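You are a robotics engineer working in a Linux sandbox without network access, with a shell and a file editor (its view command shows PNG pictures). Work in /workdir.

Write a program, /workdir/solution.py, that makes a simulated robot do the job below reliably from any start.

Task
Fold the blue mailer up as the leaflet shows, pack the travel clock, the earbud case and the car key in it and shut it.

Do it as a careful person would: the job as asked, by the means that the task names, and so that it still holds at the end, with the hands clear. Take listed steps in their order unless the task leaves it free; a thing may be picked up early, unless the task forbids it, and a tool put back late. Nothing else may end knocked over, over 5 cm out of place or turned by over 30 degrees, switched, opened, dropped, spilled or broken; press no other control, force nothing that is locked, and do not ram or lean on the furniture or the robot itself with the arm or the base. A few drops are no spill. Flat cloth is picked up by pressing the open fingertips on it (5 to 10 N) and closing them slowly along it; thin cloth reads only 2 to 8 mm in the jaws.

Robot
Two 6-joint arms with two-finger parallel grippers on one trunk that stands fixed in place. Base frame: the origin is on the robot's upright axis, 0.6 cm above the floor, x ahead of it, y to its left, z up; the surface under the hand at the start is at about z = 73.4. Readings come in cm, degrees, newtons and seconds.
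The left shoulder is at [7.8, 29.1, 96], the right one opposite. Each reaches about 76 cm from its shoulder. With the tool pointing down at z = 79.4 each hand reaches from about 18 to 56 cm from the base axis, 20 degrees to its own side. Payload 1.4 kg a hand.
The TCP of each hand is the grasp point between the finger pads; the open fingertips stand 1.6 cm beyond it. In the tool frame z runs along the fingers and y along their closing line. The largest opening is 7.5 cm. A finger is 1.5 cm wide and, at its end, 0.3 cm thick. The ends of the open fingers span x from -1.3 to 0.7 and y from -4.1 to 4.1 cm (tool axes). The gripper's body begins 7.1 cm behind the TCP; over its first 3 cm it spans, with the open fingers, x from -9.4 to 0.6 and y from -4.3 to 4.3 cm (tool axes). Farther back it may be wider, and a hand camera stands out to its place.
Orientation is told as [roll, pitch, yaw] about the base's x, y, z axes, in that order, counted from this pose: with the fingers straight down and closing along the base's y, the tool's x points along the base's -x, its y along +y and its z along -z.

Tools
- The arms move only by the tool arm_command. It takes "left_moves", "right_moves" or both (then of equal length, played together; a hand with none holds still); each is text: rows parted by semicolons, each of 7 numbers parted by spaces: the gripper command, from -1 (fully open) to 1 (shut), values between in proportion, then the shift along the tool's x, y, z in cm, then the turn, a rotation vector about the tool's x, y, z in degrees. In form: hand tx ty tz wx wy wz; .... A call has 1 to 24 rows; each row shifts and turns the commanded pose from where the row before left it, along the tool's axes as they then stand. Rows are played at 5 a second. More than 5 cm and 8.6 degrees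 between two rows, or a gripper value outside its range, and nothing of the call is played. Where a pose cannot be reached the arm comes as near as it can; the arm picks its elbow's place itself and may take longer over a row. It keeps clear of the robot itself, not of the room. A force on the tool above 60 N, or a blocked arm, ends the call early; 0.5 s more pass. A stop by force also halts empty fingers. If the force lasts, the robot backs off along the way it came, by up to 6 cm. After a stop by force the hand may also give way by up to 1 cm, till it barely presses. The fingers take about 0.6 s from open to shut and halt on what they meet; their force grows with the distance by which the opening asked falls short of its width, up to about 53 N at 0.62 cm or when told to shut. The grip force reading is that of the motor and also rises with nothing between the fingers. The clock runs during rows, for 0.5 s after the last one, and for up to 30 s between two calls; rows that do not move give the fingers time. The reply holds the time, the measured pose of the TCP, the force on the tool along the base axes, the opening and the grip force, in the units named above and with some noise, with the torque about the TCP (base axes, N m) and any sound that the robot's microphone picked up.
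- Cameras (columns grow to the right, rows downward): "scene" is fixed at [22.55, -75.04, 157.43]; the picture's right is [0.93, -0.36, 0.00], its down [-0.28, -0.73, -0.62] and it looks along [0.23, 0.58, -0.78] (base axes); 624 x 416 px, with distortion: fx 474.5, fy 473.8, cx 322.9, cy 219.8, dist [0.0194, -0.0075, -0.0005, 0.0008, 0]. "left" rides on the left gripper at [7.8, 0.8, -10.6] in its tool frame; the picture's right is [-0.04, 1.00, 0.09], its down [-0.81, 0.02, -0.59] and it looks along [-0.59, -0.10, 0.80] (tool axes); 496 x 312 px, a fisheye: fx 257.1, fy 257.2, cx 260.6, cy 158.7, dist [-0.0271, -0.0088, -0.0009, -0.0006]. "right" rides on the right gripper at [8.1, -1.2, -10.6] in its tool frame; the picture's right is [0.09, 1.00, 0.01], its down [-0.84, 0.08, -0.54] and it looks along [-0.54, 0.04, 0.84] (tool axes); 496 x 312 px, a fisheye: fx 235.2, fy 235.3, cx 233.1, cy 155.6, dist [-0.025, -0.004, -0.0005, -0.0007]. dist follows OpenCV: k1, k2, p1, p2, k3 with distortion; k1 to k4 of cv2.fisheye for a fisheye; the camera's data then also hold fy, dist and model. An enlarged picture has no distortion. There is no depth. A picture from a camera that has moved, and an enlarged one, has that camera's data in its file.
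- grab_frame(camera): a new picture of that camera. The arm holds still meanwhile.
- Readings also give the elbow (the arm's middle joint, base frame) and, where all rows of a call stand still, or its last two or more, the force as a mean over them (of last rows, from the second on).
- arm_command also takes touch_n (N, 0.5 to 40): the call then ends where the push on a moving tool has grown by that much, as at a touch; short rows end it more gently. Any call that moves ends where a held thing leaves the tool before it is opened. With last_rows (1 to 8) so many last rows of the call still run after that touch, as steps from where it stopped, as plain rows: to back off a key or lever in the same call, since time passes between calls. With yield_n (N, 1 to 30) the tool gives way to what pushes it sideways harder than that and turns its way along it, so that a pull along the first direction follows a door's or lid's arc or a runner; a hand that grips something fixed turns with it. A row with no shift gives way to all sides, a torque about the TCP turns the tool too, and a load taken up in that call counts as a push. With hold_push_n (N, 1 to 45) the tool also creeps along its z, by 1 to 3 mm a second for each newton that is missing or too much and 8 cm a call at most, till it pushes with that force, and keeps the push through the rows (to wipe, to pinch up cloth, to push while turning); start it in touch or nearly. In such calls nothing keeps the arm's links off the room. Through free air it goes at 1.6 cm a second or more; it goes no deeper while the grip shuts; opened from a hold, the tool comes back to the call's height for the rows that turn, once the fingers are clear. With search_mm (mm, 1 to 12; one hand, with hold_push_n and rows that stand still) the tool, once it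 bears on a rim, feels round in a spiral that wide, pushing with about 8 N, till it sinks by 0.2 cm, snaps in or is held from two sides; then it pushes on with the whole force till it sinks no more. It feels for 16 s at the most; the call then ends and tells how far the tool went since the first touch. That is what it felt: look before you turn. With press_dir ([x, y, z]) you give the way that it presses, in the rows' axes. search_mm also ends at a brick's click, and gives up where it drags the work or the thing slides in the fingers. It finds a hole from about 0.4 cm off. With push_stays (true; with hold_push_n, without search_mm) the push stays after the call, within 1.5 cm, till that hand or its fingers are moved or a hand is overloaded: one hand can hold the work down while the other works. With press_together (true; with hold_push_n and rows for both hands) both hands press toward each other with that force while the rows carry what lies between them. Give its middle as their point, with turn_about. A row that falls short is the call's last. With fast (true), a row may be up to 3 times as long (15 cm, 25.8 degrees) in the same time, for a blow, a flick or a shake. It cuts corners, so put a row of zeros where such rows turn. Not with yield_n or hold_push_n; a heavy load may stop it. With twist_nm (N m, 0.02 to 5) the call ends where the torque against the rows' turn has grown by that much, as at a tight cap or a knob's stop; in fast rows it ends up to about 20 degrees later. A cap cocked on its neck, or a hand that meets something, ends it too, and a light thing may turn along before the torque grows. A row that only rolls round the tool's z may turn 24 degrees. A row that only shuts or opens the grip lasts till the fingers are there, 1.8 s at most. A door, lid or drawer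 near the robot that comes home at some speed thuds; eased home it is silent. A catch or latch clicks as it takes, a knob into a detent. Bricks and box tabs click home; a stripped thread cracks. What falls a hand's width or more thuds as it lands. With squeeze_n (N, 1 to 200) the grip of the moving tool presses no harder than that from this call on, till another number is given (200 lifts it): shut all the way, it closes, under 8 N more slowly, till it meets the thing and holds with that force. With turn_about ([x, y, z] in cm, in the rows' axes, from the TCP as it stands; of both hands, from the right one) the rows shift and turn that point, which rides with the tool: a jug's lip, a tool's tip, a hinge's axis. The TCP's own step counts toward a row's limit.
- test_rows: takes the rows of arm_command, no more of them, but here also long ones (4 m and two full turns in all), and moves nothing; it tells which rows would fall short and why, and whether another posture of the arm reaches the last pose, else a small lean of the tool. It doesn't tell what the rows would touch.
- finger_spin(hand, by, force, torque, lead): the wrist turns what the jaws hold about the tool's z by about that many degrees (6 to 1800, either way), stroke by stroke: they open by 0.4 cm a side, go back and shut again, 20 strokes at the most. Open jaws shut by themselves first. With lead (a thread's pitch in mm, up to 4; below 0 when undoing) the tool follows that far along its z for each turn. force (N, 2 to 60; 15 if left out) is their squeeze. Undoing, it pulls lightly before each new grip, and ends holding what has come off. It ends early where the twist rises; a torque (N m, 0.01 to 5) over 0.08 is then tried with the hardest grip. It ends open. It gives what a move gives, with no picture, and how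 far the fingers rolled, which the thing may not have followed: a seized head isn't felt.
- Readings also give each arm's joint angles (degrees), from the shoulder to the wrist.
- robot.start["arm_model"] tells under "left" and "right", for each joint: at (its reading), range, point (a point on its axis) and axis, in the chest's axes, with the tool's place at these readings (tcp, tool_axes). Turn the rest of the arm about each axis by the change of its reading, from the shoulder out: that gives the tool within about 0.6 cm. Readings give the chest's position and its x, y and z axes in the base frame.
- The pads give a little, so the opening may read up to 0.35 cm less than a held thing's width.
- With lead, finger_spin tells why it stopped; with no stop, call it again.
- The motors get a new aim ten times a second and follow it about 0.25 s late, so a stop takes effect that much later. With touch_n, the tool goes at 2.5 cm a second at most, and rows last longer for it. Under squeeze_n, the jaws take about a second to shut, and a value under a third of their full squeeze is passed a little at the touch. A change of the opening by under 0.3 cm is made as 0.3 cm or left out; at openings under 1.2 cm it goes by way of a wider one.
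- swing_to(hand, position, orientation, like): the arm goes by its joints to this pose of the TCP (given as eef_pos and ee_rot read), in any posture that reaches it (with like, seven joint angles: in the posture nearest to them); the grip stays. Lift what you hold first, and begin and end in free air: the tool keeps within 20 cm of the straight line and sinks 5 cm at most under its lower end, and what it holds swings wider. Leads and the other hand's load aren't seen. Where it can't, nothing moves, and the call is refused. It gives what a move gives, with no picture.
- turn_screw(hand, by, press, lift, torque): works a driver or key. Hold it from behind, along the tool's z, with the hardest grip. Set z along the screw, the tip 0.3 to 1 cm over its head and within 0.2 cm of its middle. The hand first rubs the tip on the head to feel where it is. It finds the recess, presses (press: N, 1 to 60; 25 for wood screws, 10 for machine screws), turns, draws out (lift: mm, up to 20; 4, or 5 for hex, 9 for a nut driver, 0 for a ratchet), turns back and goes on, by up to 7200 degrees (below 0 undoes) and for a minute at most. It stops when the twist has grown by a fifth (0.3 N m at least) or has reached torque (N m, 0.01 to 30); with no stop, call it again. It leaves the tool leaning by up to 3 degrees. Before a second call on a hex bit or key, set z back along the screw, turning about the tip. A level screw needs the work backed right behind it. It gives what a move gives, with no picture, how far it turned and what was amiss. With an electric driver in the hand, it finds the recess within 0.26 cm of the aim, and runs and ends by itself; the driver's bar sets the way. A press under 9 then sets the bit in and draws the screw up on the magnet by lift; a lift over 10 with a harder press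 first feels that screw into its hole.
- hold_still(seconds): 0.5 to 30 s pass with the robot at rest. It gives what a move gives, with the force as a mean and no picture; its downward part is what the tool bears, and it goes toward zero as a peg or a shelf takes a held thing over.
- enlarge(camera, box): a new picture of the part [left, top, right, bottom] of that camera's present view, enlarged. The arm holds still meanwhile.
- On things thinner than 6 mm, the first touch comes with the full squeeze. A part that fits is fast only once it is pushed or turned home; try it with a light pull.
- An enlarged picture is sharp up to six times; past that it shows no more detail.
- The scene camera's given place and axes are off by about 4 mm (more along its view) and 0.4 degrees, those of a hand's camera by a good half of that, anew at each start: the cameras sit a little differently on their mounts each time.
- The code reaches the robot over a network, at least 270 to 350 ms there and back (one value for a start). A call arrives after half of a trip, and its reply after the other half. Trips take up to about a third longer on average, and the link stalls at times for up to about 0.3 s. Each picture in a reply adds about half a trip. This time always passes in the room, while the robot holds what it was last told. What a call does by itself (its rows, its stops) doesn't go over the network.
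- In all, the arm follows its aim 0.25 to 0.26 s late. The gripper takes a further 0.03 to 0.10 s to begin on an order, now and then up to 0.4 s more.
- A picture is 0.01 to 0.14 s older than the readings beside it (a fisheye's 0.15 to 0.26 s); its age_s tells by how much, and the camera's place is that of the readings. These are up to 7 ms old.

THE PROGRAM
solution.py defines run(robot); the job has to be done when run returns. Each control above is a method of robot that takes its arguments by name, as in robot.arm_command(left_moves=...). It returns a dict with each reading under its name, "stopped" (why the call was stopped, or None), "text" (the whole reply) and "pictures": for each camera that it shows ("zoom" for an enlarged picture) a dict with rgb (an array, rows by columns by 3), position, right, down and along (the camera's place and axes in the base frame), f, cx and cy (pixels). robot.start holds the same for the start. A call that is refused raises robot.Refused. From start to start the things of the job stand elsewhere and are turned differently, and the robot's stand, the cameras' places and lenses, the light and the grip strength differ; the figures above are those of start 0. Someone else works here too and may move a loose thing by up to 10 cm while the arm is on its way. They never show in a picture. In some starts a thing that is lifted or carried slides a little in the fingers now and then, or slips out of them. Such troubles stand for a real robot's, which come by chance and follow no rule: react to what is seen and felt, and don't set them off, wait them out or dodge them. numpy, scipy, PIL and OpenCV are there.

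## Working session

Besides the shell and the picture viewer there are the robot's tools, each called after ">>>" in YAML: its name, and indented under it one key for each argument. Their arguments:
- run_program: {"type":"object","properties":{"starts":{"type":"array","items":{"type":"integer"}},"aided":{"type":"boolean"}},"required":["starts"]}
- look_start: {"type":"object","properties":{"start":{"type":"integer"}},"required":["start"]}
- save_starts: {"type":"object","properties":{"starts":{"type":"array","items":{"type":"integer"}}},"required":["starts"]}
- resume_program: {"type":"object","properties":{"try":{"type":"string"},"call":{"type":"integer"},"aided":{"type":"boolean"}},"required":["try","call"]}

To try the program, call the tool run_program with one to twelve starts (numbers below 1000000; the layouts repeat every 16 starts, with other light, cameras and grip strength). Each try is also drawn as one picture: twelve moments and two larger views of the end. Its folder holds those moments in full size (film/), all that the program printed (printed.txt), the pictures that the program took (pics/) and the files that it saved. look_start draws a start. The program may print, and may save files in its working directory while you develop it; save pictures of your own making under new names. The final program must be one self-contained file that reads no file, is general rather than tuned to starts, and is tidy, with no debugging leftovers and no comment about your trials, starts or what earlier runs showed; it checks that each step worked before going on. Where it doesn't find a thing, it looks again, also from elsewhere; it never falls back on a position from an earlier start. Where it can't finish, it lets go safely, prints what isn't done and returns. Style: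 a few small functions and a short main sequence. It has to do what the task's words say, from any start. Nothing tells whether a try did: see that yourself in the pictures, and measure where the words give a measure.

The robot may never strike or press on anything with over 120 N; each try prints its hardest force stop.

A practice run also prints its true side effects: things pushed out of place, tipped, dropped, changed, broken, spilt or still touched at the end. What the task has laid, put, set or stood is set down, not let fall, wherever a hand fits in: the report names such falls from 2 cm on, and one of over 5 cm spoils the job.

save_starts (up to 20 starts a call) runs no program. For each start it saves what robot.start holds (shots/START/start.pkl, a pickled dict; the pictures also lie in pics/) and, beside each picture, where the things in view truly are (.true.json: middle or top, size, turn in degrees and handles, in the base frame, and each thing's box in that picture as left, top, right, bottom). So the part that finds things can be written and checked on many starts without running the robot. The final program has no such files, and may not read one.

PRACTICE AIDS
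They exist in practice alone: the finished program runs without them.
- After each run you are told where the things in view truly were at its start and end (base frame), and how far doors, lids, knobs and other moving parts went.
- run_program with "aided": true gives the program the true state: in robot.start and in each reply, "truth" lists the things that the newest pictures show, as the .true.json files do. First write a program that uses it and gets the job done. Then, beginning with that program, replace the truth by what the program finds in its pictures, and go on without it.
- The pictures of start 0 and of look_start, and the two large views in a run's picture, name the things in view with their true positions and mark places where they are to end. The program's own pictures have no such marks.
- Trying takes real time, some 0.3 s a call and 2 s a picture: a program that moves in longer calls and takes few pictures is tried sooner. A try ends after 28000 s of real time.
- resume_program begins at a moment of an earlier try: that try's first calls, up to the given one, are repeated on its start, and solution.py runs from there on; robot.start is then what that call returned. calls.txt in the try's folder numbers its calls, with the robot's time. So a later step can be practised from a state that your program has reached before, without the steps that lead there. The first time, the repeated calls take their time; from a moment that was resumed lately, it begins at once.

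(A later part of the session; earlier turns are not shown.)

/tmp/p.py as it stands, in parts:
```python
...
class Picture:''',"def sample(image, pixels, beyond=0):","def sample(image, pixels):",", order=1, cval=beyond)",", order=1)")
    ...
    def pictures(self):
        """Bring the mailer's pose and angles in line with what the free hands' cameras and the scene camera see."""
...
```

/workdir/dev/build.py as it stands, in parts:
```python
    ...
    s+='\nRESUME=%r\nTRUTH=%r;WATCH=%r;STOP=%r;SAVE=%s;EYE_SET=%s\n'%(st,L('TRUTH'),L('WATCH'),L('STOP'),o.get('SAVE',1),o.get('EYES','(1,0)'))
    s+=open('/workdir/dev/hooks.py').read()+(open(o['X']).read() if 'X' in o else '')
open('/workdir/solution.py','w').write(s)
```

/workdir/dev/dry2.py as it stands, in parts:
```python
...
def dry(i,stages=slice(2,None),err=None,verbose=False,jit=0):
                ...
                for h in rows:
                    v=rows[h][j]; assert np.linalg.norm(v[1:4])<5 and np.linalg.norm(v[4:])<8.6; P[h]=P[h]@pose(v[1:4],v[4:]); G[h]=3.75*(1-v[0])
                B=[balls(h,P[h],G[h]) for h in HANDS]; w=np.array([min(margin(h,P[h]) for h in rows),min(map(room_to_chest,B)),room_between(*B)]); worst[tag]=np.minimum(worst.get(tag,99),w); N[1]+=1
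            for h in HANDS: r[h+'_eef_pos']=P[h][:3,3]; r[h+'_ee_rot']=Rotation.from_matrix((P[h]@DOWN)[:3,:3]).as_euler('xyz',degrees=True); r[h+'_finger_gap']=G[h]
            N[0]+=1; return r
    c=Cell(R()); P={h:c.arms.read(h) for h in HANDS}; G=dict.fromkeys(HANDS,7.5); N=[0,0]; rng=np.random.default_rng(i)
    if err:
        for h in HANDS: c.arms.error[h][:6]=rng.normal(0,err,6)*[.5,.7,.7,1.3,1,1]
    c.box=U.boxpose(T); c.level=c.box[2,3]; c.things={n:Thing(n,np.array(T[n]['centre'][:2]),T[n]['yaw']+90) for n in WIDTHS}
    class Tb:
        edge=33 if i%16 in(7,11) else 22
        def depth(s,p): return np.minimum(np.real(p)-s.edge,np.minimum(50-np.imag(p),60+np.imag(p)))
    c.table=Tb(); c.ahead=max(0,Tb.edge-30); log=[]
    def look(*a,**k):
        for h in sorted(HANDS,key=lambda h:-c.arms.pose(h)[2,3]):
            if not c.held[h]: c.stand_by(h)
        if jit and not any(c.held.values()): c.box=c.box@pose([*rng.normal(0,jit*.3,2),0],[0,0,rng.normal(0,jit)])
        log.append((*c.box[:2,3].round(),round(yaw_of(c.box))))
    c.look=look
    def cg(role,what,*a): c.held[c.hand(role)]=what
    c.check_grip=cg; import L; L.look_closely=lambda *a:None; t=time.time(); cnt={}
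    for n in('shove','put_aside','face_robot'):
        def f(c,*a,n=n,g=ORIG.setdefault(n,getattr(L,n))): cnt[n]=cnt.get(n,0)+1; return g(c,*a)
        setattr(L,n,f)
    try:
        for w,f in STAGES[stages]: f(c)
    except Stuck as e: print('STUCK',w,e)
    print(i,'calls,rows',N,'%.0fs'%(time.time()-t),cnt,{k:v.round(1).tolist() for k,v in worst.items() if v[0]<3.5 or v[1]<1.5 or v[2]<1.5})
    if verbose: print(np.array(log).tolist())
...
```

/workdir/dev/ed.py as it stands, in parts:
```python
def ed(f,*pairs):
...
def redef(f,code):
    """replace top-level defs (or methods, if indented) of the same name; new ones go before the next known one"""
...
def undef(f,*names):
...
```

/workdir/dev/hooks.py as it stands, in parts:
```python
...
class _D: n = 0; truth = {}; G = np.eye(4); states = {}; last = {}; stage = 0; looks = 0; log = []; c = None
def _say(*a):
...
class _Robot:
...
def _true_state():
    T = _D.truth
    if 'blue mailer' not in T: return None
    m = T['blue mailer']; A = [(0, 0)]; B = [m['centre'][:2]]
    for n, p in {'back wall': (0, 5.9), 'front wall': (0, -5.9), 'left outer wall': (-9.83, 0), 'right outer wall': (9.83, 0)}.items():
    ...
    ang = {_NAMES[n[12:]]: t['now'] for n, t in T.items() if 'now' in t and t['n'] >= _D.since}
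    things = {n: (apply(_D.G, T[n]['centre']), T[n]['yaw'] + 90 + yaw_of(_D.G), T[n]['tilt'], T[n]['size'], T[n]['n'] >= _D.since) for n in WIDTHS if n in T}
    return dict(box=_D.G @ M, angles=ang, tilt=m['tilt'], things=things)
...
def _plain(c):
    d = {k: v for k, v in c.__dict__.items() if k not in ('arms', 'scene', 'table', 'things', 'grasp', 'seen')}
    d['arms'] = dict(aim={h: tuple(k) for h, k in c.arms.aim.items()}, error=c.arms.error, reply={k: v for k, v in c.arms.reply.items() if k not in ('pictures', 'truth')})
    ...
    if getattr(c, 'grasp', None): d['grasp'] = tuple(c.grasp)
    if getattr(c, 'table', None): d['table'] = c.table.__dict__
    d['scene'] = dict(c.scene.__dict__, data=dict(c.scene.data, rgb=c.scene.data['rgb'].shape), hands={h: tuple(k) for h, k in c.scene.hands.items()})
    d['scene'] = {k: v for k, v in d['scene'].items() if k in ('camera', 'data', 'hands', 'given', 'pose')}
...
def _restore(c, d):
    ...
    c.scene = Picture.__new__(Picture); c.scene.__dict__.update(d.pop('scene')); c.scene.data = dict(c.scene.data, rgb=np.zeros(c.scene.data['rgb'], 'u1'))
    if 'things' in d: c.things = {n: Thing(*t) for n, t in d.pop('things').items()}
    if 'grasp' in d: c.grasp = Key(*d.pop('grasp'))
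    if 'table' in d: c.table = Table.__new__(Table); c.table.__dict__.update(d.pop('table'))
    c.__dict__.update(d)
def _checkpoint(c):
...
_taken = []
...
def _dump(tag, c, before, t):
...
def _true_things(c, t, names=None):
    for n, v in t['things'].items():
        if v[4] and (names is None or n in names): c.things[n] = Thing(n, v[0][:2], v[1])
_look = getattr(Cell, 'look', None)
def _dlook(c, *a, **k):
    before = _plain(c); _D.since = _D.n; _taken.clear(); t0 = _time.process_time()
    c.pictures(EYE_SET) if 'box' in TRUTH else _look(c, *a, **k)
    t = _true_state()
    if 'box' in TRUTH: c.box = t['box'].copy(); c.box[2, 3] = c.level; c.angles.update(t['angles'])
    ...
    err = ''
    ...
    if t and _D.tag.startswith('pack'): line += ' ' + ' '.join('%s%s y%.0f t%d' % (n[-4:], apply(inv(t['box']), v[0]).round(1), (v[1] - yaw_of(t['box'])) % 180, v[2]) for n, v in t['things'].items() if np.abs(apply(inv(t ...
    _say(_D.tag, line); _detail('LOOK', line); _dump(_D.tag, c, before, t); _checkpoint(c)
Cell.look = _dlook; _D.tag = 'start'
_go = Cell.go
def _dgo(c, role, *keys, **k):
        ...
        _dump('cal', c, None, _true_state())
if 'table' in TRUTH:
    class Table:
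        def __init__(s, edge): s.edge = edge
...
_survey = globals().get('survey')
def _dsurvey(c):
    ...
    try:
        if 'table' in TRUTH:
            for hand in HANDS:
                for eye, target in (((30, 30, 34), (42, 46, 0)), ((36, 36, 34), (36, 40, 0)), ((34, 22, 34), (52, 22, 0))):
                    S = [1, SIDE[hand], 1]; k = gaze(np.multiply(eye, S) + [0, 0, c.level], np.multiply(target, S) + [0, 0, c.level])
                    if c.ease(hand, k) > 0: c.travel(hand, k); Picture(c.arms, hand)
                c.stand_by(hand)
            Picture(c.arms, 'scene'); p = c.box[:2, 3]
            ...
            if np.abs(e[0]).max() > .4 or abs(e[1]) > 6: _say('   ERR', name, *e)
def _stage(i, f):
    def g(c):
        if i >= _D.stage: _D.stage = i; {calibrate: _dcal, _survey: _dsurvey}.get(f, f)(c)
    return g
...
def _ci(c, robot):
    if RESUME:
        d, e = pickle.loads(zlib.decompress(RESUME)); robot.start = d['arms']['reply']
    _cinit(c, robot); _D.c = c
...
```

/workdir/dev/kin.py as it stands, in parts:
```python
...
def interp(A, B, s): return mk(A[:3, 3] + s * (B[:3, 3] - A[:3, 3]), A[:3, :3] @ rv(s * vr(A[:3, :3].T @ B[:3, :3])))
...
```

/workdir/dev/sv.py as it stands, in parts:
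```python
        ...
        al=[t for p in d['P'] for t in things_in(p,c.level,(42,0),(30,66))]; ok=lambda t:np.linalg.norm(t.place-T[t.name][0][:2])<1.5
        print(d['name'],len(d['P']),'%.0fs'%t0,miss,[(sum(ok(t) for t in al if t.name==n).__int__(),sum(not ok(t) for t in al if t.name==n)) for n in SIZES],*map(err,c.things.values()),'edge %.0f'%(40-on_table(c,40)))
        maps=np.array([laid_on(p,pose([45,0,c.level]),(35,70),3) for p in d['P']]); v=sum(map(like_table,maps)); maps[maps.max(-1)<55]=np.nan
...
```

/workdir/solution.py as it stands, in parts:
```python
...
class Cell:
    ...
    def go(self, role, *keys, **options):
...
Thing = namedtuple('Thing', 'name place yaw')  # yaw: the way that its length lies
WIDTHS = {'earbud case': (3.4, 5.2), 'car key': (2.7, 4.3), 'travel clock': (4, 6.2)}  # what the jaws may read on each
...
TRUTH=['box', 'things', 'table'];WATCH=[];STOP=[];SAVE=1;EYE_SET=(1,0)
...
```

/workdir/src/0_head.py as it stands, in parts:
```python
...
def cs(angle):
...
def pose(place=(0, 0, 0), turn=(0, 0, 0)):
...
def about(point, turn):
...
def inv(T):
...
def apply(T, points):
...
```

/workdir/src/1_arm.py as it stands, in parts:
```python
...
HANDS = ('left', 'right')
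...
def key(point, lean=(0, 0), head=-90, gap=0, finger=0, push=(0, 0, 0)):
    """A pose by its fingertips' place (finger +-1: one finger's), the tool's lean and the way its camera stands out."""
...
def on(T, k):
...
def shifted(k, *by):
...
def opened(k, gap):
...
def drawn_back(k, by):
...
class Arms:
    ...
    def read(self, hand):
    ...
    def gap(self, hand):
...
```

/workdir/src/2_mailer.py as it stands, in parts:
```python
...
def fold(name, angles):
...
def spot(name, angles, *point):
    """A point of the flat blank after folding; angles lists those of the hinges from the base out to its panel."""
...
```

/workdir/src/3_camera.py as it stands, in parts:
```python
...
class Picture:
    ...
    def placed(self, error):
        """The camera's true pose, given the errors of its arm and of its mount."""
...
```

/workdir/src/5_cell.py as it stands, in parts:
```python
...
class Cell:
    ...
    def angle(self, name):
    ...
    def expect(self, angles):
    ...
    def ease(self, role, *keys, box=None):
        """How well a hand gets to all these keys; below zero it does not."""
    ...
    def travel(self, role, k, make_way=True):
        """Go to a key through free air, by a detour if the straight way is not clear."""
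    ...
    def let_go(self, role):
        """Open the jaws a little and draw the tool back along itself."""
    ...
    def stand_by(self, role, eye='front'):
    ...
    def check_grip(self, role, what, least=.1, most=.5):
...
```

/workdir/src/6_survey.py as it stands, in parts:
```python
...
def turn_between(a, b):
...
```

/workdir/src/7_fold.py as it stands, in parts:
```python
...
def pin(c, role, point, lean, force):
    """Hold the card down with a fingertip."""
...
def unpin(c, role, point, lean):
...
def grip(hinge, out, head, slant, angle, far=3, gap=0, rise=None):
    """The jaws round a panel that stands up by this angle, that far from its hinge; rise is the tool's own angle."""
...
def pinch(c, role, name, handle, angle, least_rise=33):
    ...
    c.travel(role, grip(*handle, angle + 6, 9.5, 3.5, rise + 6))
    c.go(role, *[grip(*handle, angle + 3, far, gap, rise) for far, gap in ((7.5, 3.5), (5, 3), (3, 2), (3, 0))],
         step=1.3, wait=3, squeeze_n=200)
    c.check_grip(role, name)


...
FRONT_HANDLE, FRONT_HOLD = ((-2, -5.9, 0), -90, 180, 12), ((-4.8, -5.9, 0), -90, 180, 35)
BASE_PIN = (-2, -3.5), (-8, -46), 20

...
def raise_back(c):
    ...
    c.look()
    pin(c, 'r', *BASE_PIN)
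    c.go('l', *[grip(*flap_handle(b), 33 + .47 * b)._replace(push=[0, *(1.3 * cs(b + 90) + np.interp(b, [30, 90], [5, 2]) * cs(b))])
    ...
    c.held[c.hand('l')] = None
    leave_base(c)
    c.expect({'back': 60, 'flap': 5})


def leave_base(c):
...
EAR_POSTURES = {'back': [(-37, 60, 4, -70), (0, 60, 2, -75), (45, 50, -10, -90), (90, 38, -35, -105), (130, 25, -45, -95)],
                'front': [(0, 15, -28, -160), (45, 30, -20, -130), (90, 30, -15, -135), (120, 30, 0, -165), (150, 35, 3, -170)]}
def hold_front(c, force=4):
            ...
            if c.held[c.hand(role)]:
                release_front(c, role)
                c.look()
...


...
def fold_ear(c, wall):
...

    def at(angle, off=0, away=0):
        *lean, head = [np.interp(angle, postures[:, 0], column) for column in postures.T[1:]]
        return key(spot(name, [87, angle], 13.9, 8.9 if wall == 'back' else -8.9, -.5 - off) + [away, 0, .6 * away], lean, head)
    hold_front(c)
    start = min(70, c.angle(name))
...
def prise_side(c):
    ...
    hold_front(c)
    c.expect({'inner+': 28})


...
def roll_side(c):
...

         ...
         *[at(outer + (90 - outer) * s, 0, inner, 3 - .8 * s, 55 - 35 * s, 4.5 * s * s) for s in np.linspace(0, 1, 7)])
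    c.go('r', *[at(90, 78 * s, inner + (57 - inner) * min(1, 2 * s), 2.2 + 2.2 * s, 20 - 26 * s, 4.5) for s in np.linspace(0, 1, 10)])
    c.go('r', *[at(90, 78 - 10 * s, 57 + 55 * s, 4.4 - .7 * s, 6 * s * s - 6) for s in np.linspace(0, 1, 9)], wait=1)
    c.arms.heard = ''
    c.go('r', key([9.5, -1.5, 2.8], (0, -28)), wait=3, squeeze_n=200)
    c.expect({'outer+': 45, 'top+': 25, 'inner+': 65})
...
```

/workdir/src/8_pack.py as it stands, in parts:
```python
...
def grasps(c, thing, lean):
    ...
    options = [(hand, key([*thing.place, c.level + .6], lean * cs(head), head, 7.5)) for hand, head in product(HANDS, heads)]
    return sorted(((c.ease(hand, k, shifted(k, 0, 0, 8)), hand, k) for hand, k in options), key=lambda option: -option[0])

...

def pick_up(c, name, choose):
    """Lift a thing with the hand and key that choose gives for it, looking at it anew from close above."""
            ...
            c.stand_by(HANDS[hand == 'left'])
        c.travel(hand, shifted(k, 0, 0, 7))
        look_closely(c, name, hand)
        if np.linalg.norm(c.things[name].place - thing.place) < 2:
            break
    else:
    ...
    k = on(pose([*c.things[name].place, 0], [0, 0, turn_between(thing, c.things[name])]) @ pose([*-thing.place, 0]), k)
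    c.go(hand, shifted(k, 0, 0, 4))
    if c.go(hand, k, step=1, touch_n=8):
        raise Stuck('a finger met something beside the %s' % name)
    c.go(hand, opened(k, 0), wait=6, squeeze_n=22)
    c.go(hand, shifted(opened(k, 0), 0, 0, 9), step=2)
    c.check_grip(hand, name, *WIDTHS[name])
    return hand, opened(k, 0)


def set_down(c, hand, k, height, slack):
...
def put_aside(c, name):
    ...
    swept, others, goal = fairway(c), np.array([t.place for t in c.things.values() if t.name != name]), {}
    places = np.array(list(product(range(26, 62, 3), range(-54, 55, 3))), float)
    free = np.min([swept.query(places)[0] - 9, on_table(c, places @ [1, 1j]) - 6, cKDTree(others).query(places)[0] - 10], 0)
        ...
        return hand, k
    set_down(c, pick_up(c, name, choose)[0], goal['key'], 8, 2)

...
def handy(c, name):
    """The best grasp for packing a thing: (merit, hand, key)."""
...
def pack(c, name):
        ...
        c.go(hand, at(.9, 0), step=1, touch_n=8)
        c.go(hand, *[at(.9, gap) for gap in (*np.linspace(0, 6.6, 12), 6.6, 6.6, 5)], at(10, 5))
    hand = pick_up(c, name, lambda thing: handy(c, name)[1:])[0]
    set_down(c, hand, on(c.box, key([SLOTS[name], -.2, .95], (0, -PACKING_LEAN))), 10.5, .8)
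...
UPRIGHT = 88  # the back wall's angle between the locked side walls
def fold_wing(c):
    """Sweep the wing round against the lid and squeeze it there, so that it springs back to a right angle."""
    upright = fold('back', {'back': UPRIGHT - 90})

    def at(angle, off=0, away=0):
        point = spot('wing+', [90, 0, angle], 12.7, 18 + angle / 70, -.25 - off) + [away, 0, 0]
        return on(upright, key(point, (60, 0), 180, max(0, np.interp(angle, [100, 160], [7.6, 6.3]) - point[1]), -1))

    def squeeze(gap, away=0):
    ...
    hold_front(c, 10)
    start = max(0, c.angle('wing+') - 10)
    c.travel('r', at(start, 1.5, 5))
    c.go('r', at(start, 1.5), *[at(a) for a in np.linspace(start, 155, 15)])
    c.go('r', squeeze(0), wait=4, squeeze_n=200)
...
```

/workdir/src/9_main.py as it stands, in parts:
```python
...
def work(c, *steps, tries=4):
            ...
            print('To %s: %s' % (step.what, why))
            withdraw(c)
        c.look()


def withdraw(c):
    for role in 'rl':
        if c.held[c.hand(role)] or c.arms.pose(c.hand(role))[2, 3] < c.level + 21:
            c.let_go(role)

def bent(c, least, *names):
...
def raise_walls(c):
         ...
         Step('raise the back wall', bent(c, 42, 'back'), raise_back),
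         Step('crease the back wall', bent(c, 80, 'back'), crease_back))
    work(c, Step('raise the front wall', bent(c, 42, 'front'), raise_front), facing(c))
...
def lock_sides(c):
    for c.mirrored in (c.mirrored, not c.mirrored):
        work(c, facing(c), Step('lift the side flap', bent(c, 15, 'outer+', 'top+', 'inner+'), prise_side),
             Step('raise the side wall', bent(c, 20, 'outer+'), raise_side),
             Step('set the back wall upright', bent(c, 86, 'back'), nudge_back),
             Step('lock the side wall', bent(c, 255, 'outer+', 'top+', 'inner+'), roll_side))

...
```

```bash
cd /workdir/dev; cat > /tmp/e.py <<'EOF'
from ed import *
undef('7_','leave_base','release_front')
ed('7_',"    leave_base(c)\n    c.expect({'back': 60, 'flap': 5})","    unpin(c, 'r', *BASE_PIN)\n    c.expect({'back': 57, 'lid': -8, 'flap': 5})",
 "    leave_base(c)\n    c.expect({'back': 92})","    unpin(c, 'r', *BASE_PIN)\n    c.expect({'back': 88, 'lid': -12, 'back ear+': -40, 'back ear-': -40})",
 "BASE_PIN = (-2, -3.5), (-8, -46), 20","BASE_PIN = (-2, -3.5), (-8, -46)",
 "    pin(c, 'r', *BASE_PIN)","    pin(c, 'r', *BASE_PIN, 20)",
 """    c.go(role, *[grip(*handle, angle + 3, far, gap, rise) for far, gap in ((7.5, 3.5), (5, 3), (3, 2), (3, 0))],
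""","""    c.go(role, *[grip(*handle, angle + up, far, gap, rise) for up, far, gap in ((0, 7.5, 3.5), (1, 5, 2.7), (3, 3, 1.7), (3, 3, 0))],
""",
 """    for hand in HANDS:
        if c.held[hand]:
            c.stand_by(hand)
            c.look()
    angle, by""","""    release_front(c)
    angle, by""",
 "    c.expect({'inner+': 28})","    c.expect({'outer+': 4, 'inner+': 14})",
 """    c.go('r', *[at(90, 78 * s, inner""","""    c.arms.heard = ''
    c.go('r', *[at(90, 78 * s, inner""",
 """    c.arms.heard = ''
    c.go('r', key([9.5, -1.5, 2.8], (0, -28)), wait=3""","""    c.go('r', key([9.5, -1.5, 2.8], (0, -28)), wait=3""")
redef('7_','''
def release_front(c):
    """End the hold on the front wall. While no side wall keeps it up, it is eased down first."""
    for hand in HANDS:
        if c.held[hand] == 'mailer':
            if max(c.angle('outer+'), c.angle('outer-')) < 80:
                c.go(hand, *[on(about(apply(c.box, [0, -5.9, 0]), a * c.box[:3, 0]), c.grasp) for a in np.linspace(0, 32, 5)])
                c.expect({'front': 52})
            c.let_go(hand)
            c.look()


def hold_front(c, force=4):
    """The left hand holds the front wall upright, and by it the mailer."""
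    hand = c.hand('l')
    if c.held[hand] != 'mailer' or c.arms.gap(hand) < .1:
        release_front(c)
        pinch(c, 'l', 'front wall', FRONT_HOLD, c.angle('front'), 60)
        c.go('l', *[grip(*FRONT_HOLD, a)._replace(push=(0, 0, -4)) for a in np.linspace(max(60, c.angle('front')), 90, 5)], wait=1)
        c.expect({'front': 89})
        c.held[hand], c.grasp = 'mailer', c.placed('l', grip(*FRONT_HOLD, 90))
        c.look()
    c.go(hand, c.grasp._replace(push=(0, 0, -force)))


def fold_ear(c, wall):
    """Sweep an ear round with the fingertips, so far that it springs back to a right angle."""
    name, postures, way = wall + ' ear+', np.array(EAR_POSTURES[wall]), 1 if wall == 'back' else -1

    def at(angle, off=0, away=0):
        *lean, head = [np.interp(angle, postures[:, 0], column) for column in postures.T[1:]]
        v, u = off * cs(max(angle, 0))
        return key(spot(name, [np.clip(c.angle(wall), 80, 88), angle], 13.9, 8.9 * way, -.5) + [u + away, v * way, .6 * away], lean, head)
    hold_front(c)
    start = np.clip(c.angle(name), -50, 70)
    c.travel('r', at(start, 2.8, 6))
    c.go('r', at(start, 2.8), wait=1)
    c.go('r', *[at(a) for a in np.linspace(start, 152, 16)], wait=2)
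    c.go('r', *[at(a) for a in np.linspace(135, 75, 4)], at(75, 0, 8))
    c.expect({name: 82})


def roll_side(c):
    """Push the side flap up and over the ears, and gather it between the jaws."""
    def at(outer, top, inner, far, lean, gap=None, off=0):
        point = spot('inner+', [outer, top, inner], 16.82 + far, -1.5, -.25 - off)
        return key(point, (lean, -28), -90, 10.05 - point[0] if gap is None else gap, 1)
    outer, inner = c.angle('outer+'), c.angle('top+') + c.angle('inner+')
    c.travel('r', shifted(at(outer, 0, inner, 3, 55, 0, 2), 3, 0, 3))
    c.go('r', at(outer, 0, inner, 3, 55, 0, 2),
         *[at(outer + (90 - outer) * s, 0, inner, 3 - .8 * s, 55 - 35 * s, 4.5 * s * s) for s in np.linspace(0, 1, 7)])
    c.go('r', *[at(90, 78 * s, inner + (57 - inner) * min(1, 2 * s), 2.2 + 2.2 * s, 20 - 26 * s, 4.5) for s in np.linspace(0, 1, 10)])
    c.go('r', *[at(90, 78 - 10 * s, 57 + 55 * s, 4.4 - .7 * s, 6 * s * s - 6) for s in np.linspace(0, 1, 9)], wait=1)


def lock_side(c):
    """Roll the side wall over, squeeze it flat and press its tabs home with the palm."""
    def astride(z, gap):
        return key([9.5, -1.5, z], (0, -28), -90, gap)

    def palm(z, gap, force=0):
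        return key([9.5, 3, z], (0, -47), -90, gap, push=(0, 0, -force))
    hold_front(c, 5)
    c.arms.heard = ''
    if c.angle('outer+') < 75:
        roll_side(c)
    else:
        c.travel('r', shifted(astride(10, 7), -2, 0, 0))
        c.go('r', shifted(astride(3.5, 7), -2, 0, 0), step=1.5)
    c.go('r', astride(2.8, 0), wait=3, squeeze_n=200)
    c.expect({'outer+': 45, 'top+': 25, 'inner+': 65})
    c.check_grip('r', 'side wall', .4, 1.3)
    c.go('r', *[astride(2.8, 1.7)] * 3, palm(2.4, 1.7), step=1)
    c.go('r', palm(2.4, 0), wait=5, squeeze_n=6)
    for z, force in ((1.7, 0), (1.3, 4), (1.1, 10), (1.1, 16), (1.1, 21), (1.1, 27)):
        if c.arms.heard.count('click') < 2:
            c.go('r', palm(z, 0, force), step=.3, wait=1)
    c.go('r', palm(1.5, 0), *[palm(1.7, 3)] * 3, palm(5, 3), astride(9, 3), squeeze_n=200)
    c.held[c.hand('r')] = None
    c.expect({'outer+': 90, 'top+': 80, 'inner+': 100, 'front ear+': 90, 'back ear+': 90})
''')
ed('8_',"*WIDTHS[name]","SIZES[name][0] - 1.1, SIZES[name][0] + 1",
 """        c.travel(hand, shifted(k, 0, 0, 7))
        look_closely(c, name, hand)
        if np.linalg.norm(c.things[name].place - thing.place) < 2:
""","""        c.travel(hand, drawn_back(k, 7))
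        if look_closely(c, name, hand) and np.linalg.norm(c.things[name].place - thing.place) < 2:
""",
 "c.ease(hand, k, shifted(k, 0, 0, 8)), hand, k)","c.ease(hand, k, shifted(k, 0, 0, 8), drawn_back(k, 7)), hand, k)",
 "    c.go(hand, shifted(k, 0, 0, 4))\n","    c.go(hand, drawn_back(k, 4))\n",
 "shifted(opened(k, 0), 0, 0, 9), step=2)","shifted(opened(k, 0), 0, 0, height), step=2)",
 "def pick_up(c, name, choose):","def pick_up(c, name, choose, height):",
 "    return hand, opened(k, 0)\n","    return hand\n",
 "set_down(c, pick_up(c, name, choose)[0], goal['key'], 8, 2)","set_down(c, pick_up(c, name, choose, 4), goal['key'], 4, 2)",
 "range(26, 62, 3)","range(26, 52 + int(c.ahead), 3)",
 "hand = pick_up(c, name, lambda thing: handy(c, name)[1:])[0]","hand = pick_up(c, name, lambda thing: handy(c, name)[1:], 9)",
 "        c.go(hand, *[at(.9, gap) for gap in (*np.linspace(0, 6.6, 12), 6.6, 6.6, 5)], at(10, 5))",
 "        wide = min(6.5, c.things[name].width + .6)\n        c.go(hand, *[at(.9, gap) for gap in (*np.linspace(0, wide, 12), wide, wide, 4.5)], at(10, 4.5))",
 """    upright = fold('back', {'back': UPRIGHT - 90})

    def at(angle, off=0, away=0):
        point = spot('wing+', [90, 0, angle], 12.7, 18 + angle / 70, -.25 - off) + [away, 0, 0]
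        return on(upright, key(point, (60, 0), 180, max(0, np.interp(angle, [100, 160], [7.6, 6.3]) - point[1]), -1))
""","""    def at(angle, off=0, away=0):
        point = spot('wing+', [90, 0, angle], 12.7, 18 + angle / 70, -.25 - off) + [away, 0, 0]
        return on(upright, key(point, (60, 0), 180, max(0, np.interp(angle, [100, 160], [7.6, 6.3]) - point[1]), -1))
""",
 """    start = max(0, c.angle('wing+') - 10)
    c.travel('r', at(start, 1.5, 5))
    c.go('r', at(start, 1.5), *[at(a)""","""    upright = fold('lid', {'back': UPRIGHT, 'lid': c.angle('back') + c.angle('lid') - UPRIGHT}) @ inv(fold('back', {'back': 90}))
    start = max(0, c.angle('wing+') - 10)
    c.travel('r', at(start, 2.5, 5))
    c.go('r', at(start, 2.5), wait=1)
    c.go('r', at(start, 1), *[at(a)""")
ed('9_',"bent(c, 80, 'back'), crease_back","bent(c, 75, 'back'), crease_back",
 "bent(c, 15, 'outer+', 'top+', 'inner+')","bent(c, 11, 'outer+', 'top+', 'inner+')",
 "bent(c, 86, 'back'), nudge_back","lambda: c.angle('back') > 86 or max(c.angle('outer+'), c.angle('outer-')) > 75, nudge_back",
 "'inner+'), roll_side","'inner+'), lock_side",
 """            withdraw(c)
        c.look()""","""            withdraw(c, 'mailer')
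        c.look()""",
 """def withdraw(c):
    for role in 'rl':
        if c.held[c.hand(role)] or c.arms.pose(c.hand(role))[2, 3] < c.level + 21:
            c.let_go(role)""","""def withdraw(c, keep=''):
    for hand in map(c.hand, 'rl'):
        if c.held[hand] != keep and (c.held[hand] or c.arms.pose(hand)[2, 3] < c.level + 21):
            c.let_go(hand)""")
H='/workdir/dev/hooks.py'
s=open(H).read()
a=s.index("if 'table' in TRUTH:\n    class"); b=s.index("def _stage")
s=s[:a]+'''_survey = survey
def survey(c, *a):
    before = _plain(c); _D.since = _D.n; _taken.clear()
    try: _survey(c, *a)
    finally:
        t = _true_state(); _dump('survey', c, before, t)
        if not a: _D.stage += 1; _checkpoint(c)
        _say('survey #%d %.1f' % (_D.n, c.ahead), *['%s(%.0f %.0f)' % (n[-4:], *v.place) for n, v in c.things.items()])
        for n in (a[0] if a else SIZES):
            if n in c.things: _thing_err(c, t, n, .8, 12)
def _thing_err(c, t, name, far, turn):
    if t and name in t['things']:
        v = t['things'][name]; e = (c.things[name].place - v[0][:2]).round(1), round(turn_between(c.things[name], Thing(name, 0, v[1], 0)))
        if np.abs(e[0]).max() > far or abs(e[1]) > turn: _say('   ERR', name, *e)
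_closely = look_closely
def look_closely(c, name, hand):
    before = _plain(c); _D.since = _D.n; _taken.clear()
    try: return _closely(c, name, hand)
    finally:
        t = _true_state(); _dump('close ' + name, c, before, t); _thing_err(c, t, name, .4, 6)
'''+s[b:]
open(H,'w').write(s)
ed(H,"{calibrate: _dcal, _survey: _dsurvey}","{calibrate: _dcal, _survey: survey}","for n in WIDTHS","for n in SIZES",
 "('arms', 'scene', 'table', 'things', 'grasp', 'seen')","('arms', 'scene', 'things', 'grasp')",
 "    if getattr(c, 'table', None): d['table'] = c.table.__dict__\n","",
 "    if 'table' in d: c.table = Table.__new__(Table); c.table.__dict__.update(d.pop('table'))\n","",
 "    c.pictures(EYE_SET) if 'box' in TRUTH else _look(c, *a, **k)\n","    fail = None\n    try: _look(c, *a, **k)\n    except Stuck as e: fail = e\n",
 "_dump(_D.tag, c, before, t); _checkpoint(c)\n","_dump(_D.tag, c, before, t); _checkpoint(c)\n    if fail: raise fail\n",
 "Thing(n, v[0][:2], v[1])","Thing(n, v[0][:2], v[1], min(v[3][:2]))",
 "robot.start = d['arms']['reply']","robot.start = dict(d['arms']['reply'], pictures=dict.fromkeys(HANDS, dict(position=[0, 0, 0], right=[1, 0, 0], down=[0, 1, 0], along=[0, 0, 1])))")
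ed('/workdir/dev/V.py',"Thing(*t) for","Thing(*(t+(5,))[:4]) for")
ed('/workdir/dev/dry2.py',"T[n]['yaw']+90) for n in WIDTHS}","T[n]['yaw']+90,SIZES[n][0]) for n in SIZES}",
"""    class Tb:
        edge=33 if i%16 in(7,11) else 22
        def depth(s,p): return np.minimum(np.real(p)-s.edge,np.minimum(50-np.imag(p),60+np.imag(p)))
    c.table=Tb(); c.ahead=max(0,Tb.edge-30); log=[]""","""    e=33 if i%16 in(7,11) else 22; c.table=np.array([[e,-60],[80,-60],[80,50],[e,50.]]); c.ahead=max(0,e-30); log=[]""","L.look_closely=lambda *a:None","L.look_closely=lambda *a:True")
EOF
python3 - < /tmp/e.py; export OMP_NUM_THREADS=1; python3 sv.py 064,067; (python3 dry2.py 9 2 &  python3 dry2.py 0 7; wait)
```

```text
064_14L001_survey 7 1s ['earbud case', 'travel clock'] [(1, 0), (4, 0), (1, 0)]  key [-0.  -0.5] 2 w0.9 edge 24
  | 064_14L002_close_earbud_case | case [0.1 0.2] -1 w0.2
  | 064_14L004_close_travel_clock | lock [-0.   0.2] -1 w-0.0
064__9L001_survey 7 1s ['car key', 'travel clock'] [(2, 0), (1, 0), (1, 0)] case [0.1 0.1] -1 w0.6 edge 20
  | 064__9L002_close_earbud_case | case [0.1 0.2] -1 w0.4
  | 064__9L004_close_earbud_case | case [0.1 0.1] -0 w0.4 | lock [-0.  0.] -0 w0.3
  | 064__9L006_close_travel_clock | lock [-0.1  0.2] 0 w0.0
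  | 067__9L045_close_earbud_case | case [0.3 0.3] -0 w0.5
  | 067__9L047_close_car_key
  | 067__9L049_close_travel_clock | lock [-0.  0.] 0 w0.1
9 calls,rows [349, 2873] 7s {'put_aside': 2, 'shove': 2, 'face_robot': 1} {}
2 calls,rows [341, 2796] 7s {'put_aside': 2, 'shove': 1, 'face_robot': 1} {'prise_front': [36.4, 4.5, 1.5]}
To pack the earbud case: the earbud case lay too far out to take
0 calls,rows [328, 2759] 7s {'shove': 2, 'face_robot': 1, 'put_aside': 1} {'face_robot/t': [3.2, 6.1, 8.4]}
7 calls,rows [355, 2951] 7s {'put_aside': 2, 'shove': 3, 'face_robot': 1} {'raise_back': [3.1, 6.9, 8.3], 'fold_ear/t': [3.1, 6.5, 16.9], 'fold_wing/t': [3.2, 12.3, 17.5]}
```

```bash
cd /workdir/dev; python3 build.py
```

```text
(no output)
```

>>> run_program:
  starts: [9,14,0]
  aided: true

```text
start 9: the program ran to its end; ended at 598 s after 322 calls; force stops 0; side effects: none; picture: runs/070_start9/film.png
truly, at the start (base frame, cm): blue mailer middle [45.7, -8.9, 74.5], turned -32.0 degrees; travel clock middle [33.7, 18.9, 75.3], turned 125.0 degrees; blue mailer inside top [45.9, -8.6, 74.7], turned -32.0 degrees; earbud case middle [45.5, 25.3, 75.5], turned 83.0 degrees; car key middle [28.8, -40.8, 75.2], turned -50.0 degrees; blue mailer front wall middle [40.9, -16.5, 74.5], turned to 0.0 degrees (shut 90.0, open 0.0); blue mailer left front ear middle [30.7, -10.0, 74.5], turned to -0.0 degrees (shut 90.0, open 0.0); blue mailer left inner wall middle [28.9, 1.7, 74.5], turned to 0.0 degrees (shut 90.0, open 0.0); blue mailer left wall top middle [31.8, -0.1, 74.5], turned to 0.0 degrees (shut 90.0, open 0.0); blue mailer left outer wall middle [34.7, -2.0, 74.5], turned to -0.0 degrees (shut 90.0, open 0.0); blue mailer right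 front ear middle [51.2, -22.9, 74.5], turned to -0.0 degrees (shut 90.0, open 0.0); blue mailer left back ear middle [40.2, 5.1, 74.5], turned to 0.0 degrees (shut 90.0, open 0.0); blue mailer right outer wall middle [56.7, -15.8, 74.5], turned to -0.0 degrees (shut 90.0, open 0.0); blue mailer left lid wing middle [46.0, 12.2, 74.5], turned to 0.0 degrees (shut 90.0, open 0.0); blue mailer back wall middle [50.6, -1.2, 74.5], turned to -0.0 degrees (shut 90.0, open 0.0); blue mailer right wall top middle [59.7, -17.7, 74.5], turned to 0.0 degrees (shut 90.0, open 0.0)
truly, at the end (base frame, cm): blue mailer middle [41.3, -10.6, 74.5], turned 20.0 degrees; blue mailer inside top [41.2, -10.2, 74.7], turned 20.0 degrees; earbud case middle [50.3, 38.6, 75.5], turned 102.0 degrees; car key middle [28.8, -40.8, 75.2], turned -50.0 degrees; blue mailer back wall middle [38.6, -2.9, 76.8], turned to 45.1 degrees (shut 90.0, open 0.0); blue mailer left back ear middle [27.2, -7.1, 76.7], turned to 0.1 degrees (shut 90.0, open 0.0); blue mailer left outer wall middle [29.0, -14.9, 74.6], turned to 0.4 degrees (shut 90.0, open 0.0); blue mailer lid middle [36.4, 3.0, 83.0], turned to -0.2 degrees (shut 90.0, open 0.0); blue mailer front wall middle [44.2, -18.9, 75.7], turned to 21.4 degrees (shut 90.0, open 0.0); blue mailer left wall top middle [25.8, -16.1, 74.6], turned to -0.3 degrees (shut 90.0, open 0.0); blue mailer left lid wing middle [26.0, -0.7, 83.1], turned to 0.1 degrees (shut 90.0, open 0.0); blue mailer left front ear middle [32.8, -22.9, 75.6], turned to -0.0 degrees (shut 90.0, open 0.0); blue mailer right back ear middle [50.0, 1.1, 76.7], turned to -0.1 degrees (shut 90.0, open 0.0); blue mailer right outer wall middle [53.5, -6.2, 74.5], turned to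 -0.0 degrees (shut 90.0, open 0.0); blue mailer left inner wall middle [22.5, -17.3, 74.6], turned to -0.5 degrees (shut 90.0, open 0.0); blue mailer tuck flap middle [34.4, 8.6, 89.1], turned to 2.8 degrees (shut 90.0, open 0.0)
truly, parts that move: blue mailer front wall turns from 90 (shut) to 0 (open) degrees: 0 at the start, 0 to 57.1 on the way, 21.4 at the end; blue mailer left front ear turns from 90 (shut) to 0 (open) degrees: -0 at the start, -0 to -0 on the way, -0 at the end; blue mailer left inner wall turns from 90 (shut) to 0 (open) degrees: 0 at the start, -0.7 to 0 on the way, -0.5 at the end; blue mailer left wall top turns from 90 (shut) to 0 (open) degrees: 0 at the start, -3.6 to 0 on the way, -0.3 at the end; blue mailer left outer wall turns from 90 (shut) to 0 (open) degrees: -0 at the start, -7.8 to 0.7 on the way, 0.4 at the end; blue mailer right front ear turns from 90 (shut) to 0 (open) degrees: -0 at the start, -0 to 0.6 on the way, 0.6 at the end; blue mailer left back ear turns from 90 (shut) to 0 (open) degrees: 0 at the start, -0.1 to 0.2 on the way, 0.1 at the end; blue mailer right outer wall turns from 90 (shut) to 0 (open) degrees: -0 at the start, -0 to 0.5 on the way, -0 at the end
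cal [-0.34  0.26 -0.43  0.09] [-0.9  0.5 -0.   1.9 -1.1 -1.2] [-0.   0.7 -0.4  2.7 -0.1 -2.4] #96
survey #136 0.0 case(45 25) lock(33 19)  key(28 -39)
   ERR car key [-0.2  1.3] 6
move earbud case out o   #155 (45.4 -8.6 -32) 
move travel clock out    #174 (45.4 -8.6 -32) 
slide blank into reach   #187 (42.3 1.3 -24) 
slide blank into reach   #200 (37.7 -0.0 -9) 
slide blank into reach   #213 (39.1 -2.8 -5) 
lift front wall   #231 (39.1 -2.6 -5) 
lift front wall   #249 (39.2 -2.6 -5) F=26
lift lids flap   #266 (39.2 -2.6 -5) flap=26
raise back wall   #276 (38.3 -1.2 7) flap=31
raise back wall   #291 (39.2 -10.2 20) B=41 flap=3 F=21 ERR [  0.1  -1.3 -10.5] ERR flap=58(3) ERR lid=8(-2)
To raise the back wall: the flap is not in the jaws
raise back wall   #303 (39.2 -10.4 20)  ERR be-=8(-0)
   !! #306  ["left hand out of reach, approached as far as the arm can: row 5 (row 5: the arm would meet the robot's body; short by 0.8 cm and 1.0 degrees)"]
To raise the back wall: the arm fell short
raise back wall   #316 (40.9 0.6 140) tilt43  ERR [  1.8  10.4 120.1] ERR fe-=36(-0) ERR o-=72(1) ERR fe+=-14(1) ERR be-=63(0) ERR w-=60(0) ERR B=58(42) ERR flap=-10(3) ERR lid=-34(0) ERR w+=-15(0)
   !! #319  ['left hand out of reach, approached as far as the arm can: row 13 (row 13: the arm would meet the other arm; short by 1.9 cm and 6.0 degrees)']
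To lift the lid's flap: the arm fell short
   !! #320  ['right hand out of reach, approached as far as the arm can: row 1 (row 1: the arm would meet the other arm; short by 1.7 cm and 4.0 degrees)']
Stopped: the arm fell short. Not done: raise the front and back walls; fold the ears in; lock the side walls; pack the three things; shut the lid.
calls 322 cpu 43 clock 597.9

start 14: the program ran to its end; ended at 717 s after 358 calls; force stops 0; side effects: none; picture: runs/070_start14/film.png
truly, at the start (base frame, cm): blue mailer middle [45.1, -18.6, 73.7], turned 5.0 degrees; travel clock middle [40.4, 19.6, 74.4], turned 134.0 degrees; blue mailer inside top [45.0, -18.2, 73.8], turned 5.0 degrees; earbud case middle [31.4, 6.6, 74.5], turned 115.0 degrees; car key middle [58.4, -41.1, 74.4], turned -160.0 degrees; blue mailer left lid wing middle [32.6, -1.5, 73.7], turned to 0.0 degrees (shut 90.0, open 0.0); blue mailer left outer wall middle [32.1, -19.6, 73.7], turned to -0.0 degrees (shut 90.0, open 0.0); blue mailer left wall top middle [28.6, -19.9, 73.7], turned to -0.0 degrees (shut 90.0, open 0.0); blue mailer left front ear middle [33.7, -28.4, 73.7], turned to -0.0 degrees (shut 90.0, open 0.0); blue mailer left back ear middle [32.2, -10.7, 73.7], turned to 0.0 degrees (shut 90.0, open 0.0); blue mailer left inner wall middle [25.2, -20.2, 73.7], turned to -0.0 degrees (shut 90.0, open 0.0); blue mailer tuck flap middle [42.9, 7.8, 73.7], turned to -0.0 degrees (shut 90.0, open 0.0); blue mailer lid middle [43.6, -0.7, 73.7], turned to -0.0 degrees (shut 90.0, open 0.0); blue mailer front wall middle [45.8, -27.6, 73.7], turned to 0.0 degrees (shut 90.0, open 0.0); blue mailer back wall middle [44.3, -9.5, 73.7], turned to -0.0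 degrees (shut 90.0, open 0.0); blue mailer right lid wing middle [54.6, 0.3, 73.7], turned to 0.0 degrees (shut 90.0, open 0.0)
truly, at the end (base frame, cm): blue mailer middle [38.9, 22.4, 76.6], turned -3.0 degrees; blue mailer inside top [39.0, 22.8, 76.6], turned -3.0 degrees; car key middle [58.4, -41.1, 74.4], turned -160.0 degrees; blue mailer left front ear middle [26.5, 17.3, 82.4], turned to 0.3 degrees (shut 90.0, open 0.0); blue mailer front wall middle [38.6, 16.6, 82.5], turned to 49.2 degrees (shut 90.0, open 0.0); blue mailer left outer wall middle [26.0, 23.1, 76.7], turned to 0.8 degrees (shut 90.0, open 0.0); blue mailer left wall top middle [22.5, 23.3, 76.7], turned to -1.0 degrees (shut 90.0, open 0.0); blue mailer left inner wall middle [19.1, 23.5, 76.6], turned to -1.1 degrees (shut 90.0, open 0.0); blue mailer left back ear middle [27.3, 31.1, 74.3], turned to 0.1 degrees (shut 90.0, open 0.0); blue mailer right front ear middle [50.7, 15.9, 82.4], turned to 0.0 degrees (shut 90.0, open 0.0); blue mailer back wall middle [39.4, 30.6, 74.3], turned to 39.1 degrees (shut 90.0, open 0.0); blue mailer left lid wing middle [28.9, 40.0, 75.8], turned to 0.0 degrees (shut 90.0, open 0.0); blue mailer lid middle [39.9, 39.4, 75.8], turned to -0.4 degrees (shut 90.0, open 0.0); blue mailer right outer wall middle [51.9, 21.6, 76.6], turned to 0.6 degrees (shut 90.0, open 0.0); blue mailer right wall top middle [55.4, 21.5, 76.7], turned to 0.6 degrees (shut 90.0, open 0.0); blue mailer right back ear middle [51.5, 29.8, 74.3], turned to 0.1 degrees (shut 90.0, open 0.0)
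truly, parts that move: blue mailer left lid wing turns from 90 (shut) to 0 (open) degrees: 0 at the start, 0 to 0.2 on the way, 0 at the end; blue mailer left outer wall turns from 90 (shut) to 0 (open) degrees: -0 at the start, -7.4 to 2.8 on the way, 0.8 at the end; blue mailer left wall top turns from 90 (shut) to 0 (open) degrees: -0 at the start, -3.2 to 0.1 on the way, -1 at the end; blue mailer left front ear turns from 90 (shut) to 0 (open) degrees: -0 at the start, -4.9 to 0.3 on the way, 0.3 at the end; blue mailer left back ear turns from 90 (shut) to 0 (open) degrees: 0 at the start, -0.3 to 0.2 on the way, 0.1 at the end; blue mailer left inner wall turns from 90 (shut) to 0 (open) degrees: -0 at the start, -1.4 to -0 on the way, -1.1 at the end; blue mailer tuck flap turns from 90 (shut) to 0 (open) degrees: -0 at the start, -29 to 56 on the way, 2.8 at the end; blue mailer lid turns from 90 (shut) to 0 (open) degrees: -0 at the start, -1.9 to 4.9 on the way, -0.4 at the end
0.   0.8 -0.1  3.1  1.3  1.3] #96
survey #115 0.0 case(30 7)  key(58 -42) lock(40 20)
move earbud case out o   #134 (44.5 -18.7 5) 
move travel clock out    #153 (44.5 -18.7 5) 
slide blank into reach   #167 (43.2 -2.4 4) 
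slide blank into reach   #180 (39.4 -0.9 3) 
lift front wall   #197 (39.4 -1.4 3) F=11
lift front wall   #214 (39.4 -1.5 3) F=38
lift lids flap   #231 (39.4 -1.3 3) flap=25
raise back wall   #241 (38.4 -1.3 7) flap=32
raise back wall   #256 (39.1 -7.0 14) B=40 flap=1 F=29 ERR [ 0.2 -0.9 -7.5] ERR w-=8(0) ERR flap=47(1) ERR lid=-10(-2) ERR w+=18(0)
To raise the back wall: the flap is not in the jaws
raise back wall   #268 (39.2 -7.4 14) 
raise back wall   #278 (38.5 10.3 7) tilt41 flap=28 ERR [ 0.  10.4  0. ] ERR flap=115(28) ERR lid=-24(2) ERR F=38(29) ERR B=0(42)
   !! #280 stopped in row 1 (right hand): the held thing left the tool; the commanded pose is now the measured  []
raise back wall   #294 (39.2 9.3 6) B=46 flap=3 F=48 ERR [0.1 0.4 0.5] ERR lid=-19(-0) ERR B=60(46)
crease back wall   #310 (39.1 15.6 5) tilt46 F=60 ERR [ 0.2  4.4 -0.3] ERR o-=54(1) ERR fe-=54(-0) ERR be-=9(0) ERR flap=59(3) ERR lid=26(0) ERR B=110(45) ERR o+=47(1) ERR fe+=36(0) ERR be+=18(0)
To turn the mailer to the robot: the front wall is not in the jaws
turn mailer to robot   #322 (35.8 19.1 4) tilt36 B=42 F=50 ERR [-2.6  4.5  1.6] ERR o-=68(0) ERR fe-=57(0) ERR be-=53(0) ERR flap=66(3) ERR lid=20(-0) ERR F=58(50) ERR B=108(42) ERR o+=29(1) ERR fe+=32(0) ERR be+=9(0)
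To turn the mailer to the robot: the front wall is not in the jaws
turn mailer to robot   #334 (35.3 22.6 2) tilt33  ERR [-2.6  4.6 -0.4] ERR w-=9(0) ERR o-=71(-1) ERR fe-=58(0) ERR be-=54(0) ERR lid=22(-0) ERR F=88(49) ERR B=110(40) ERR o+=27(1) ERR fe+=34(0) ERR be+=10(0)
To turn the mailer to the robot: the front wall is not in the jaws
turn mailer to robot   #346 (35.8 23.6 -2) tilt32  ERR [-2.1  5.5 -4.4] ERR w-=11(0) ERR o-=70(-0) ERR fe-=59(0) ERR be-=50(0) ERR lid=33(-0) ERR F=59(49) ERR B=110(40) ERR w+=10(0) ERR o+=30(1) ERR fe+=24(0)
To turn the mailer to the robot: the front wall is not in the jaws
turn mailer to robot   #358 (36.3 27.1 -12) tilt29  ERR [-1.9  4.8 -9.1] ERR o-=79(1) ERR fe-=50(0) ERR be-=52(0) ERR lid=37(-0) ERR F=104(49) ERR B=108(39) ERR w+=9(0) ERR o+=22(1) ERR fe+=54(0)
Stopped: could not turn the mailer to the robot. Not done: raise the front and back walls; fold the ears in; lock the side walls; pack the three things; shut the lid.
calls 358 cpu 56 clock 715.7

start 0: the program ran to its end; ended at 434 s after 231 calls; force stops 0; side effects: none; picture: runs/070_start0/film.png
truly, at the start (base frame, cm): blue mailer middle [46.4, -9.7, 73.6], turned -19.0 degrees; travel clock middle [44.8, -46.6, 74.3], turned -26.0 degrees; blue mailer inside top [46.5, -9.3, 73.7], turned -19.0 degrees; earbud case middle [61.3, 28.1, 74.4], turned 6.0 degrees; car key middle [39.0, 36.4, 74.3], turned -29.0 degrees; blue mailer left front ear middle [32.0, -14.1, 73.6], turned to -0.0 degrees (shut 90.0, open 0.0); blue mailer front wall middle [43.4, -18.2, 73.6], turned to 0.0 degrees (shut 90.0, open 0.0); blue mailer left outer wall middle [34.1, -5.4, 73.6], turned to -0.0 degrees (shut 90.0, open 0.0); blue mailer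 left wall top middle [30.8, -4.3, 73.6], turned to -0.0 degrees (shut 90.0, open 0.0); blue mailer left inner wall middle [27.6, -3.2, 73.6], turned to 0.0 degrees (shut 90.0, open 0.0); blue mailer left back ear middle [37.9, 2.7, 73.6], turned to 0.0 degrees (shut 90.0, open 0.0); blue mailer back wall middle [49.4, -1.1, 73.6], turned to -0.0 degrees (shut 90.0, open 0.0); blue mailer right front ear middle [54.9, -22.1, 73.6], turned to -0.0 degrees (shut 90.0, open 0.0); blue mailer left lid wing middle [41.9, 10.9, 73.6], turned to 0.0 degrees (shut 90.0, open 0.0); blue mailer right outer wall middle [58.7, -13.9, 73.6], turned to -0.0 degrees (shut 90.0, open 0.0); blue mailer right wall top middle [62.0, -15.1, 73.6], turned to 0.0 degrees (shut 90.0, open 0.0)
truly, at the end (base frame, cm): blue mailer middle [38.9, -10.5, 77.7], turned 24.0 degrees; travel clock middle [44.8, -46.6, 74.3], turned -26.0 degrees; blue mailer inside top [38.7, -10.2, 77.6], turned 24.0 degrees; earbud case middle [61.3, 28.1, 74.4], turned 6.0 degrees; car key middle [39.0, 36.4, 74.3], turned -29.0 degrees; blue mailer left front ear middle [30.1, -20.5, 84.6], turned to -0.0 degrees (shut 90.0, open 0.0); blue mailer front wall middle [41.1, -15.5, 84.7], turned to 23.5 degrees (shut 90.0, open 0.0); blue mailer left outer wall middle [27.1, -15.9, 77.7], turned to 0.5 degrees (shut 90.0, open 0.0); blue mailer left wall top middle [23.9, -17.3, 77.8], turned to -1.3 degrees (shut 90.0, open 0.0); blue mailer left inner wall middle [20.8, -18.8, 77.7], turned to -1.3 degrees (shut 90.0, open 0.0); blue mailer tuck flap middle [28.7, 12.0, 73.7], turned to 3.0 degrees (shut 90.0, open 0.0); blue mailer left back ear middle [24.9, -8.9, 73.6], turned to -0.2 degrees (shut 90.0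, open 0.0); blue mailer right front ear middle [52.2, -10.4, 84.6], turned to 0.4 degrees (shut 90.0, open 0.0); blue mailer lid middle [32.2, 4.3, 73.6], turned to 0.3 degrees (shut 90.0, open 0.0); blue mailer right lid wing middle [42.2, 8.9, 73.6], turned to 0.0 degrees (shut 90.0, open 0.0); blue mailer back wall middle [35.8, -3.8, 73.6], turned to 43.7 degrees (shut 90.0, open 0.0)
truly, parts that move: blue mailer left front ear turns from 90 (shut) to 0 (open) degrees: -0 at the start, -0 to -0 on the way, -0 at the end; blue mailer front wall turns from 90 (shut) to 0 (open) degrees: 0 at the start, 0 to 53.8 on the way, 23.5 at the end; blue mailer left outer wall turns from 90 (shut) to 0 (open) degrees: -0 at the start, -7.7 to 0.5 on the way, 0.5 at the end; blue mailer left wall top turns from 90 (shut) to 0 (open) degrees: -0 at the start, -3.4 to -0 on the way, -1.3 at the end; blue mailer left inner wall turns from 90 (shut) to 0 (open) degrees: 0 at the start, -1.3 to 0 on the way, -1.3 at the end; blue mailer left back ear turns from 90 (shut) to 0 (open) degrees: 0 at the start, -0.2 to 0.1 on the way, -0.2 at the end; blue mailer back wall turns from 90 (shut) to 0 (open) degrees: -0 at the start, -0 to 113.6 on the way, 43.7 at the end; blue mailer right front ear turns from 90 (shut) to 0 (open) degrees: -0 at the start, -0 to 0.4 on the way, 0.4 at the end
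cal [-0.27  0.49 -0.35  0.44] [-0.5  0.4 -1.   0.3 -1.1  0.2] [ 1.4  0.4 -0.5 -0.3  3.  -0.8] #98
survey #119 0.0 case(61 29)  key(39 37) lock(45 -46)
slide blank into reach   #133 (43.9 -4.7 -13) 
slide blank into reach   #146 (41.4 -1.5 4) 
lift front wall   #163 (41.4 -1.8 4) F=24
lift lids flap   #180 (41.4 -1.6 4) flap=26
raise back wall   #190 (38.3 -1.5 7) flap=31
raise back wall   #205 (39.0 -10.9 25) B=41 flap=2 ERR [-0.  -1.3 -9.5] ERR w-=10(0) ERR flap=32(2) ERR lid=-12(-2)
   !! #208  ["left hand out of reach, approached as far as the arm can: row 4 (row 4: the arm would meet the robot's body; short by 0.7 cm and 2.0 degrees)"]
To raise the back wall: the arm fell short
raise back wall   #231 (34.5 -2.4 12) tilt44 B=44 ERR [ -4.2   7.7 -12.8] ERR w-=10(0) ERR flap=32(3) ERR lid=-12(0)
Stopped: the mailer cannot be made out. Not done: raise the front and back walls; fold the ears in; lock the side walls; pack the three things; shut the lid.
calls 231 cpu 35 clock 432.3
```

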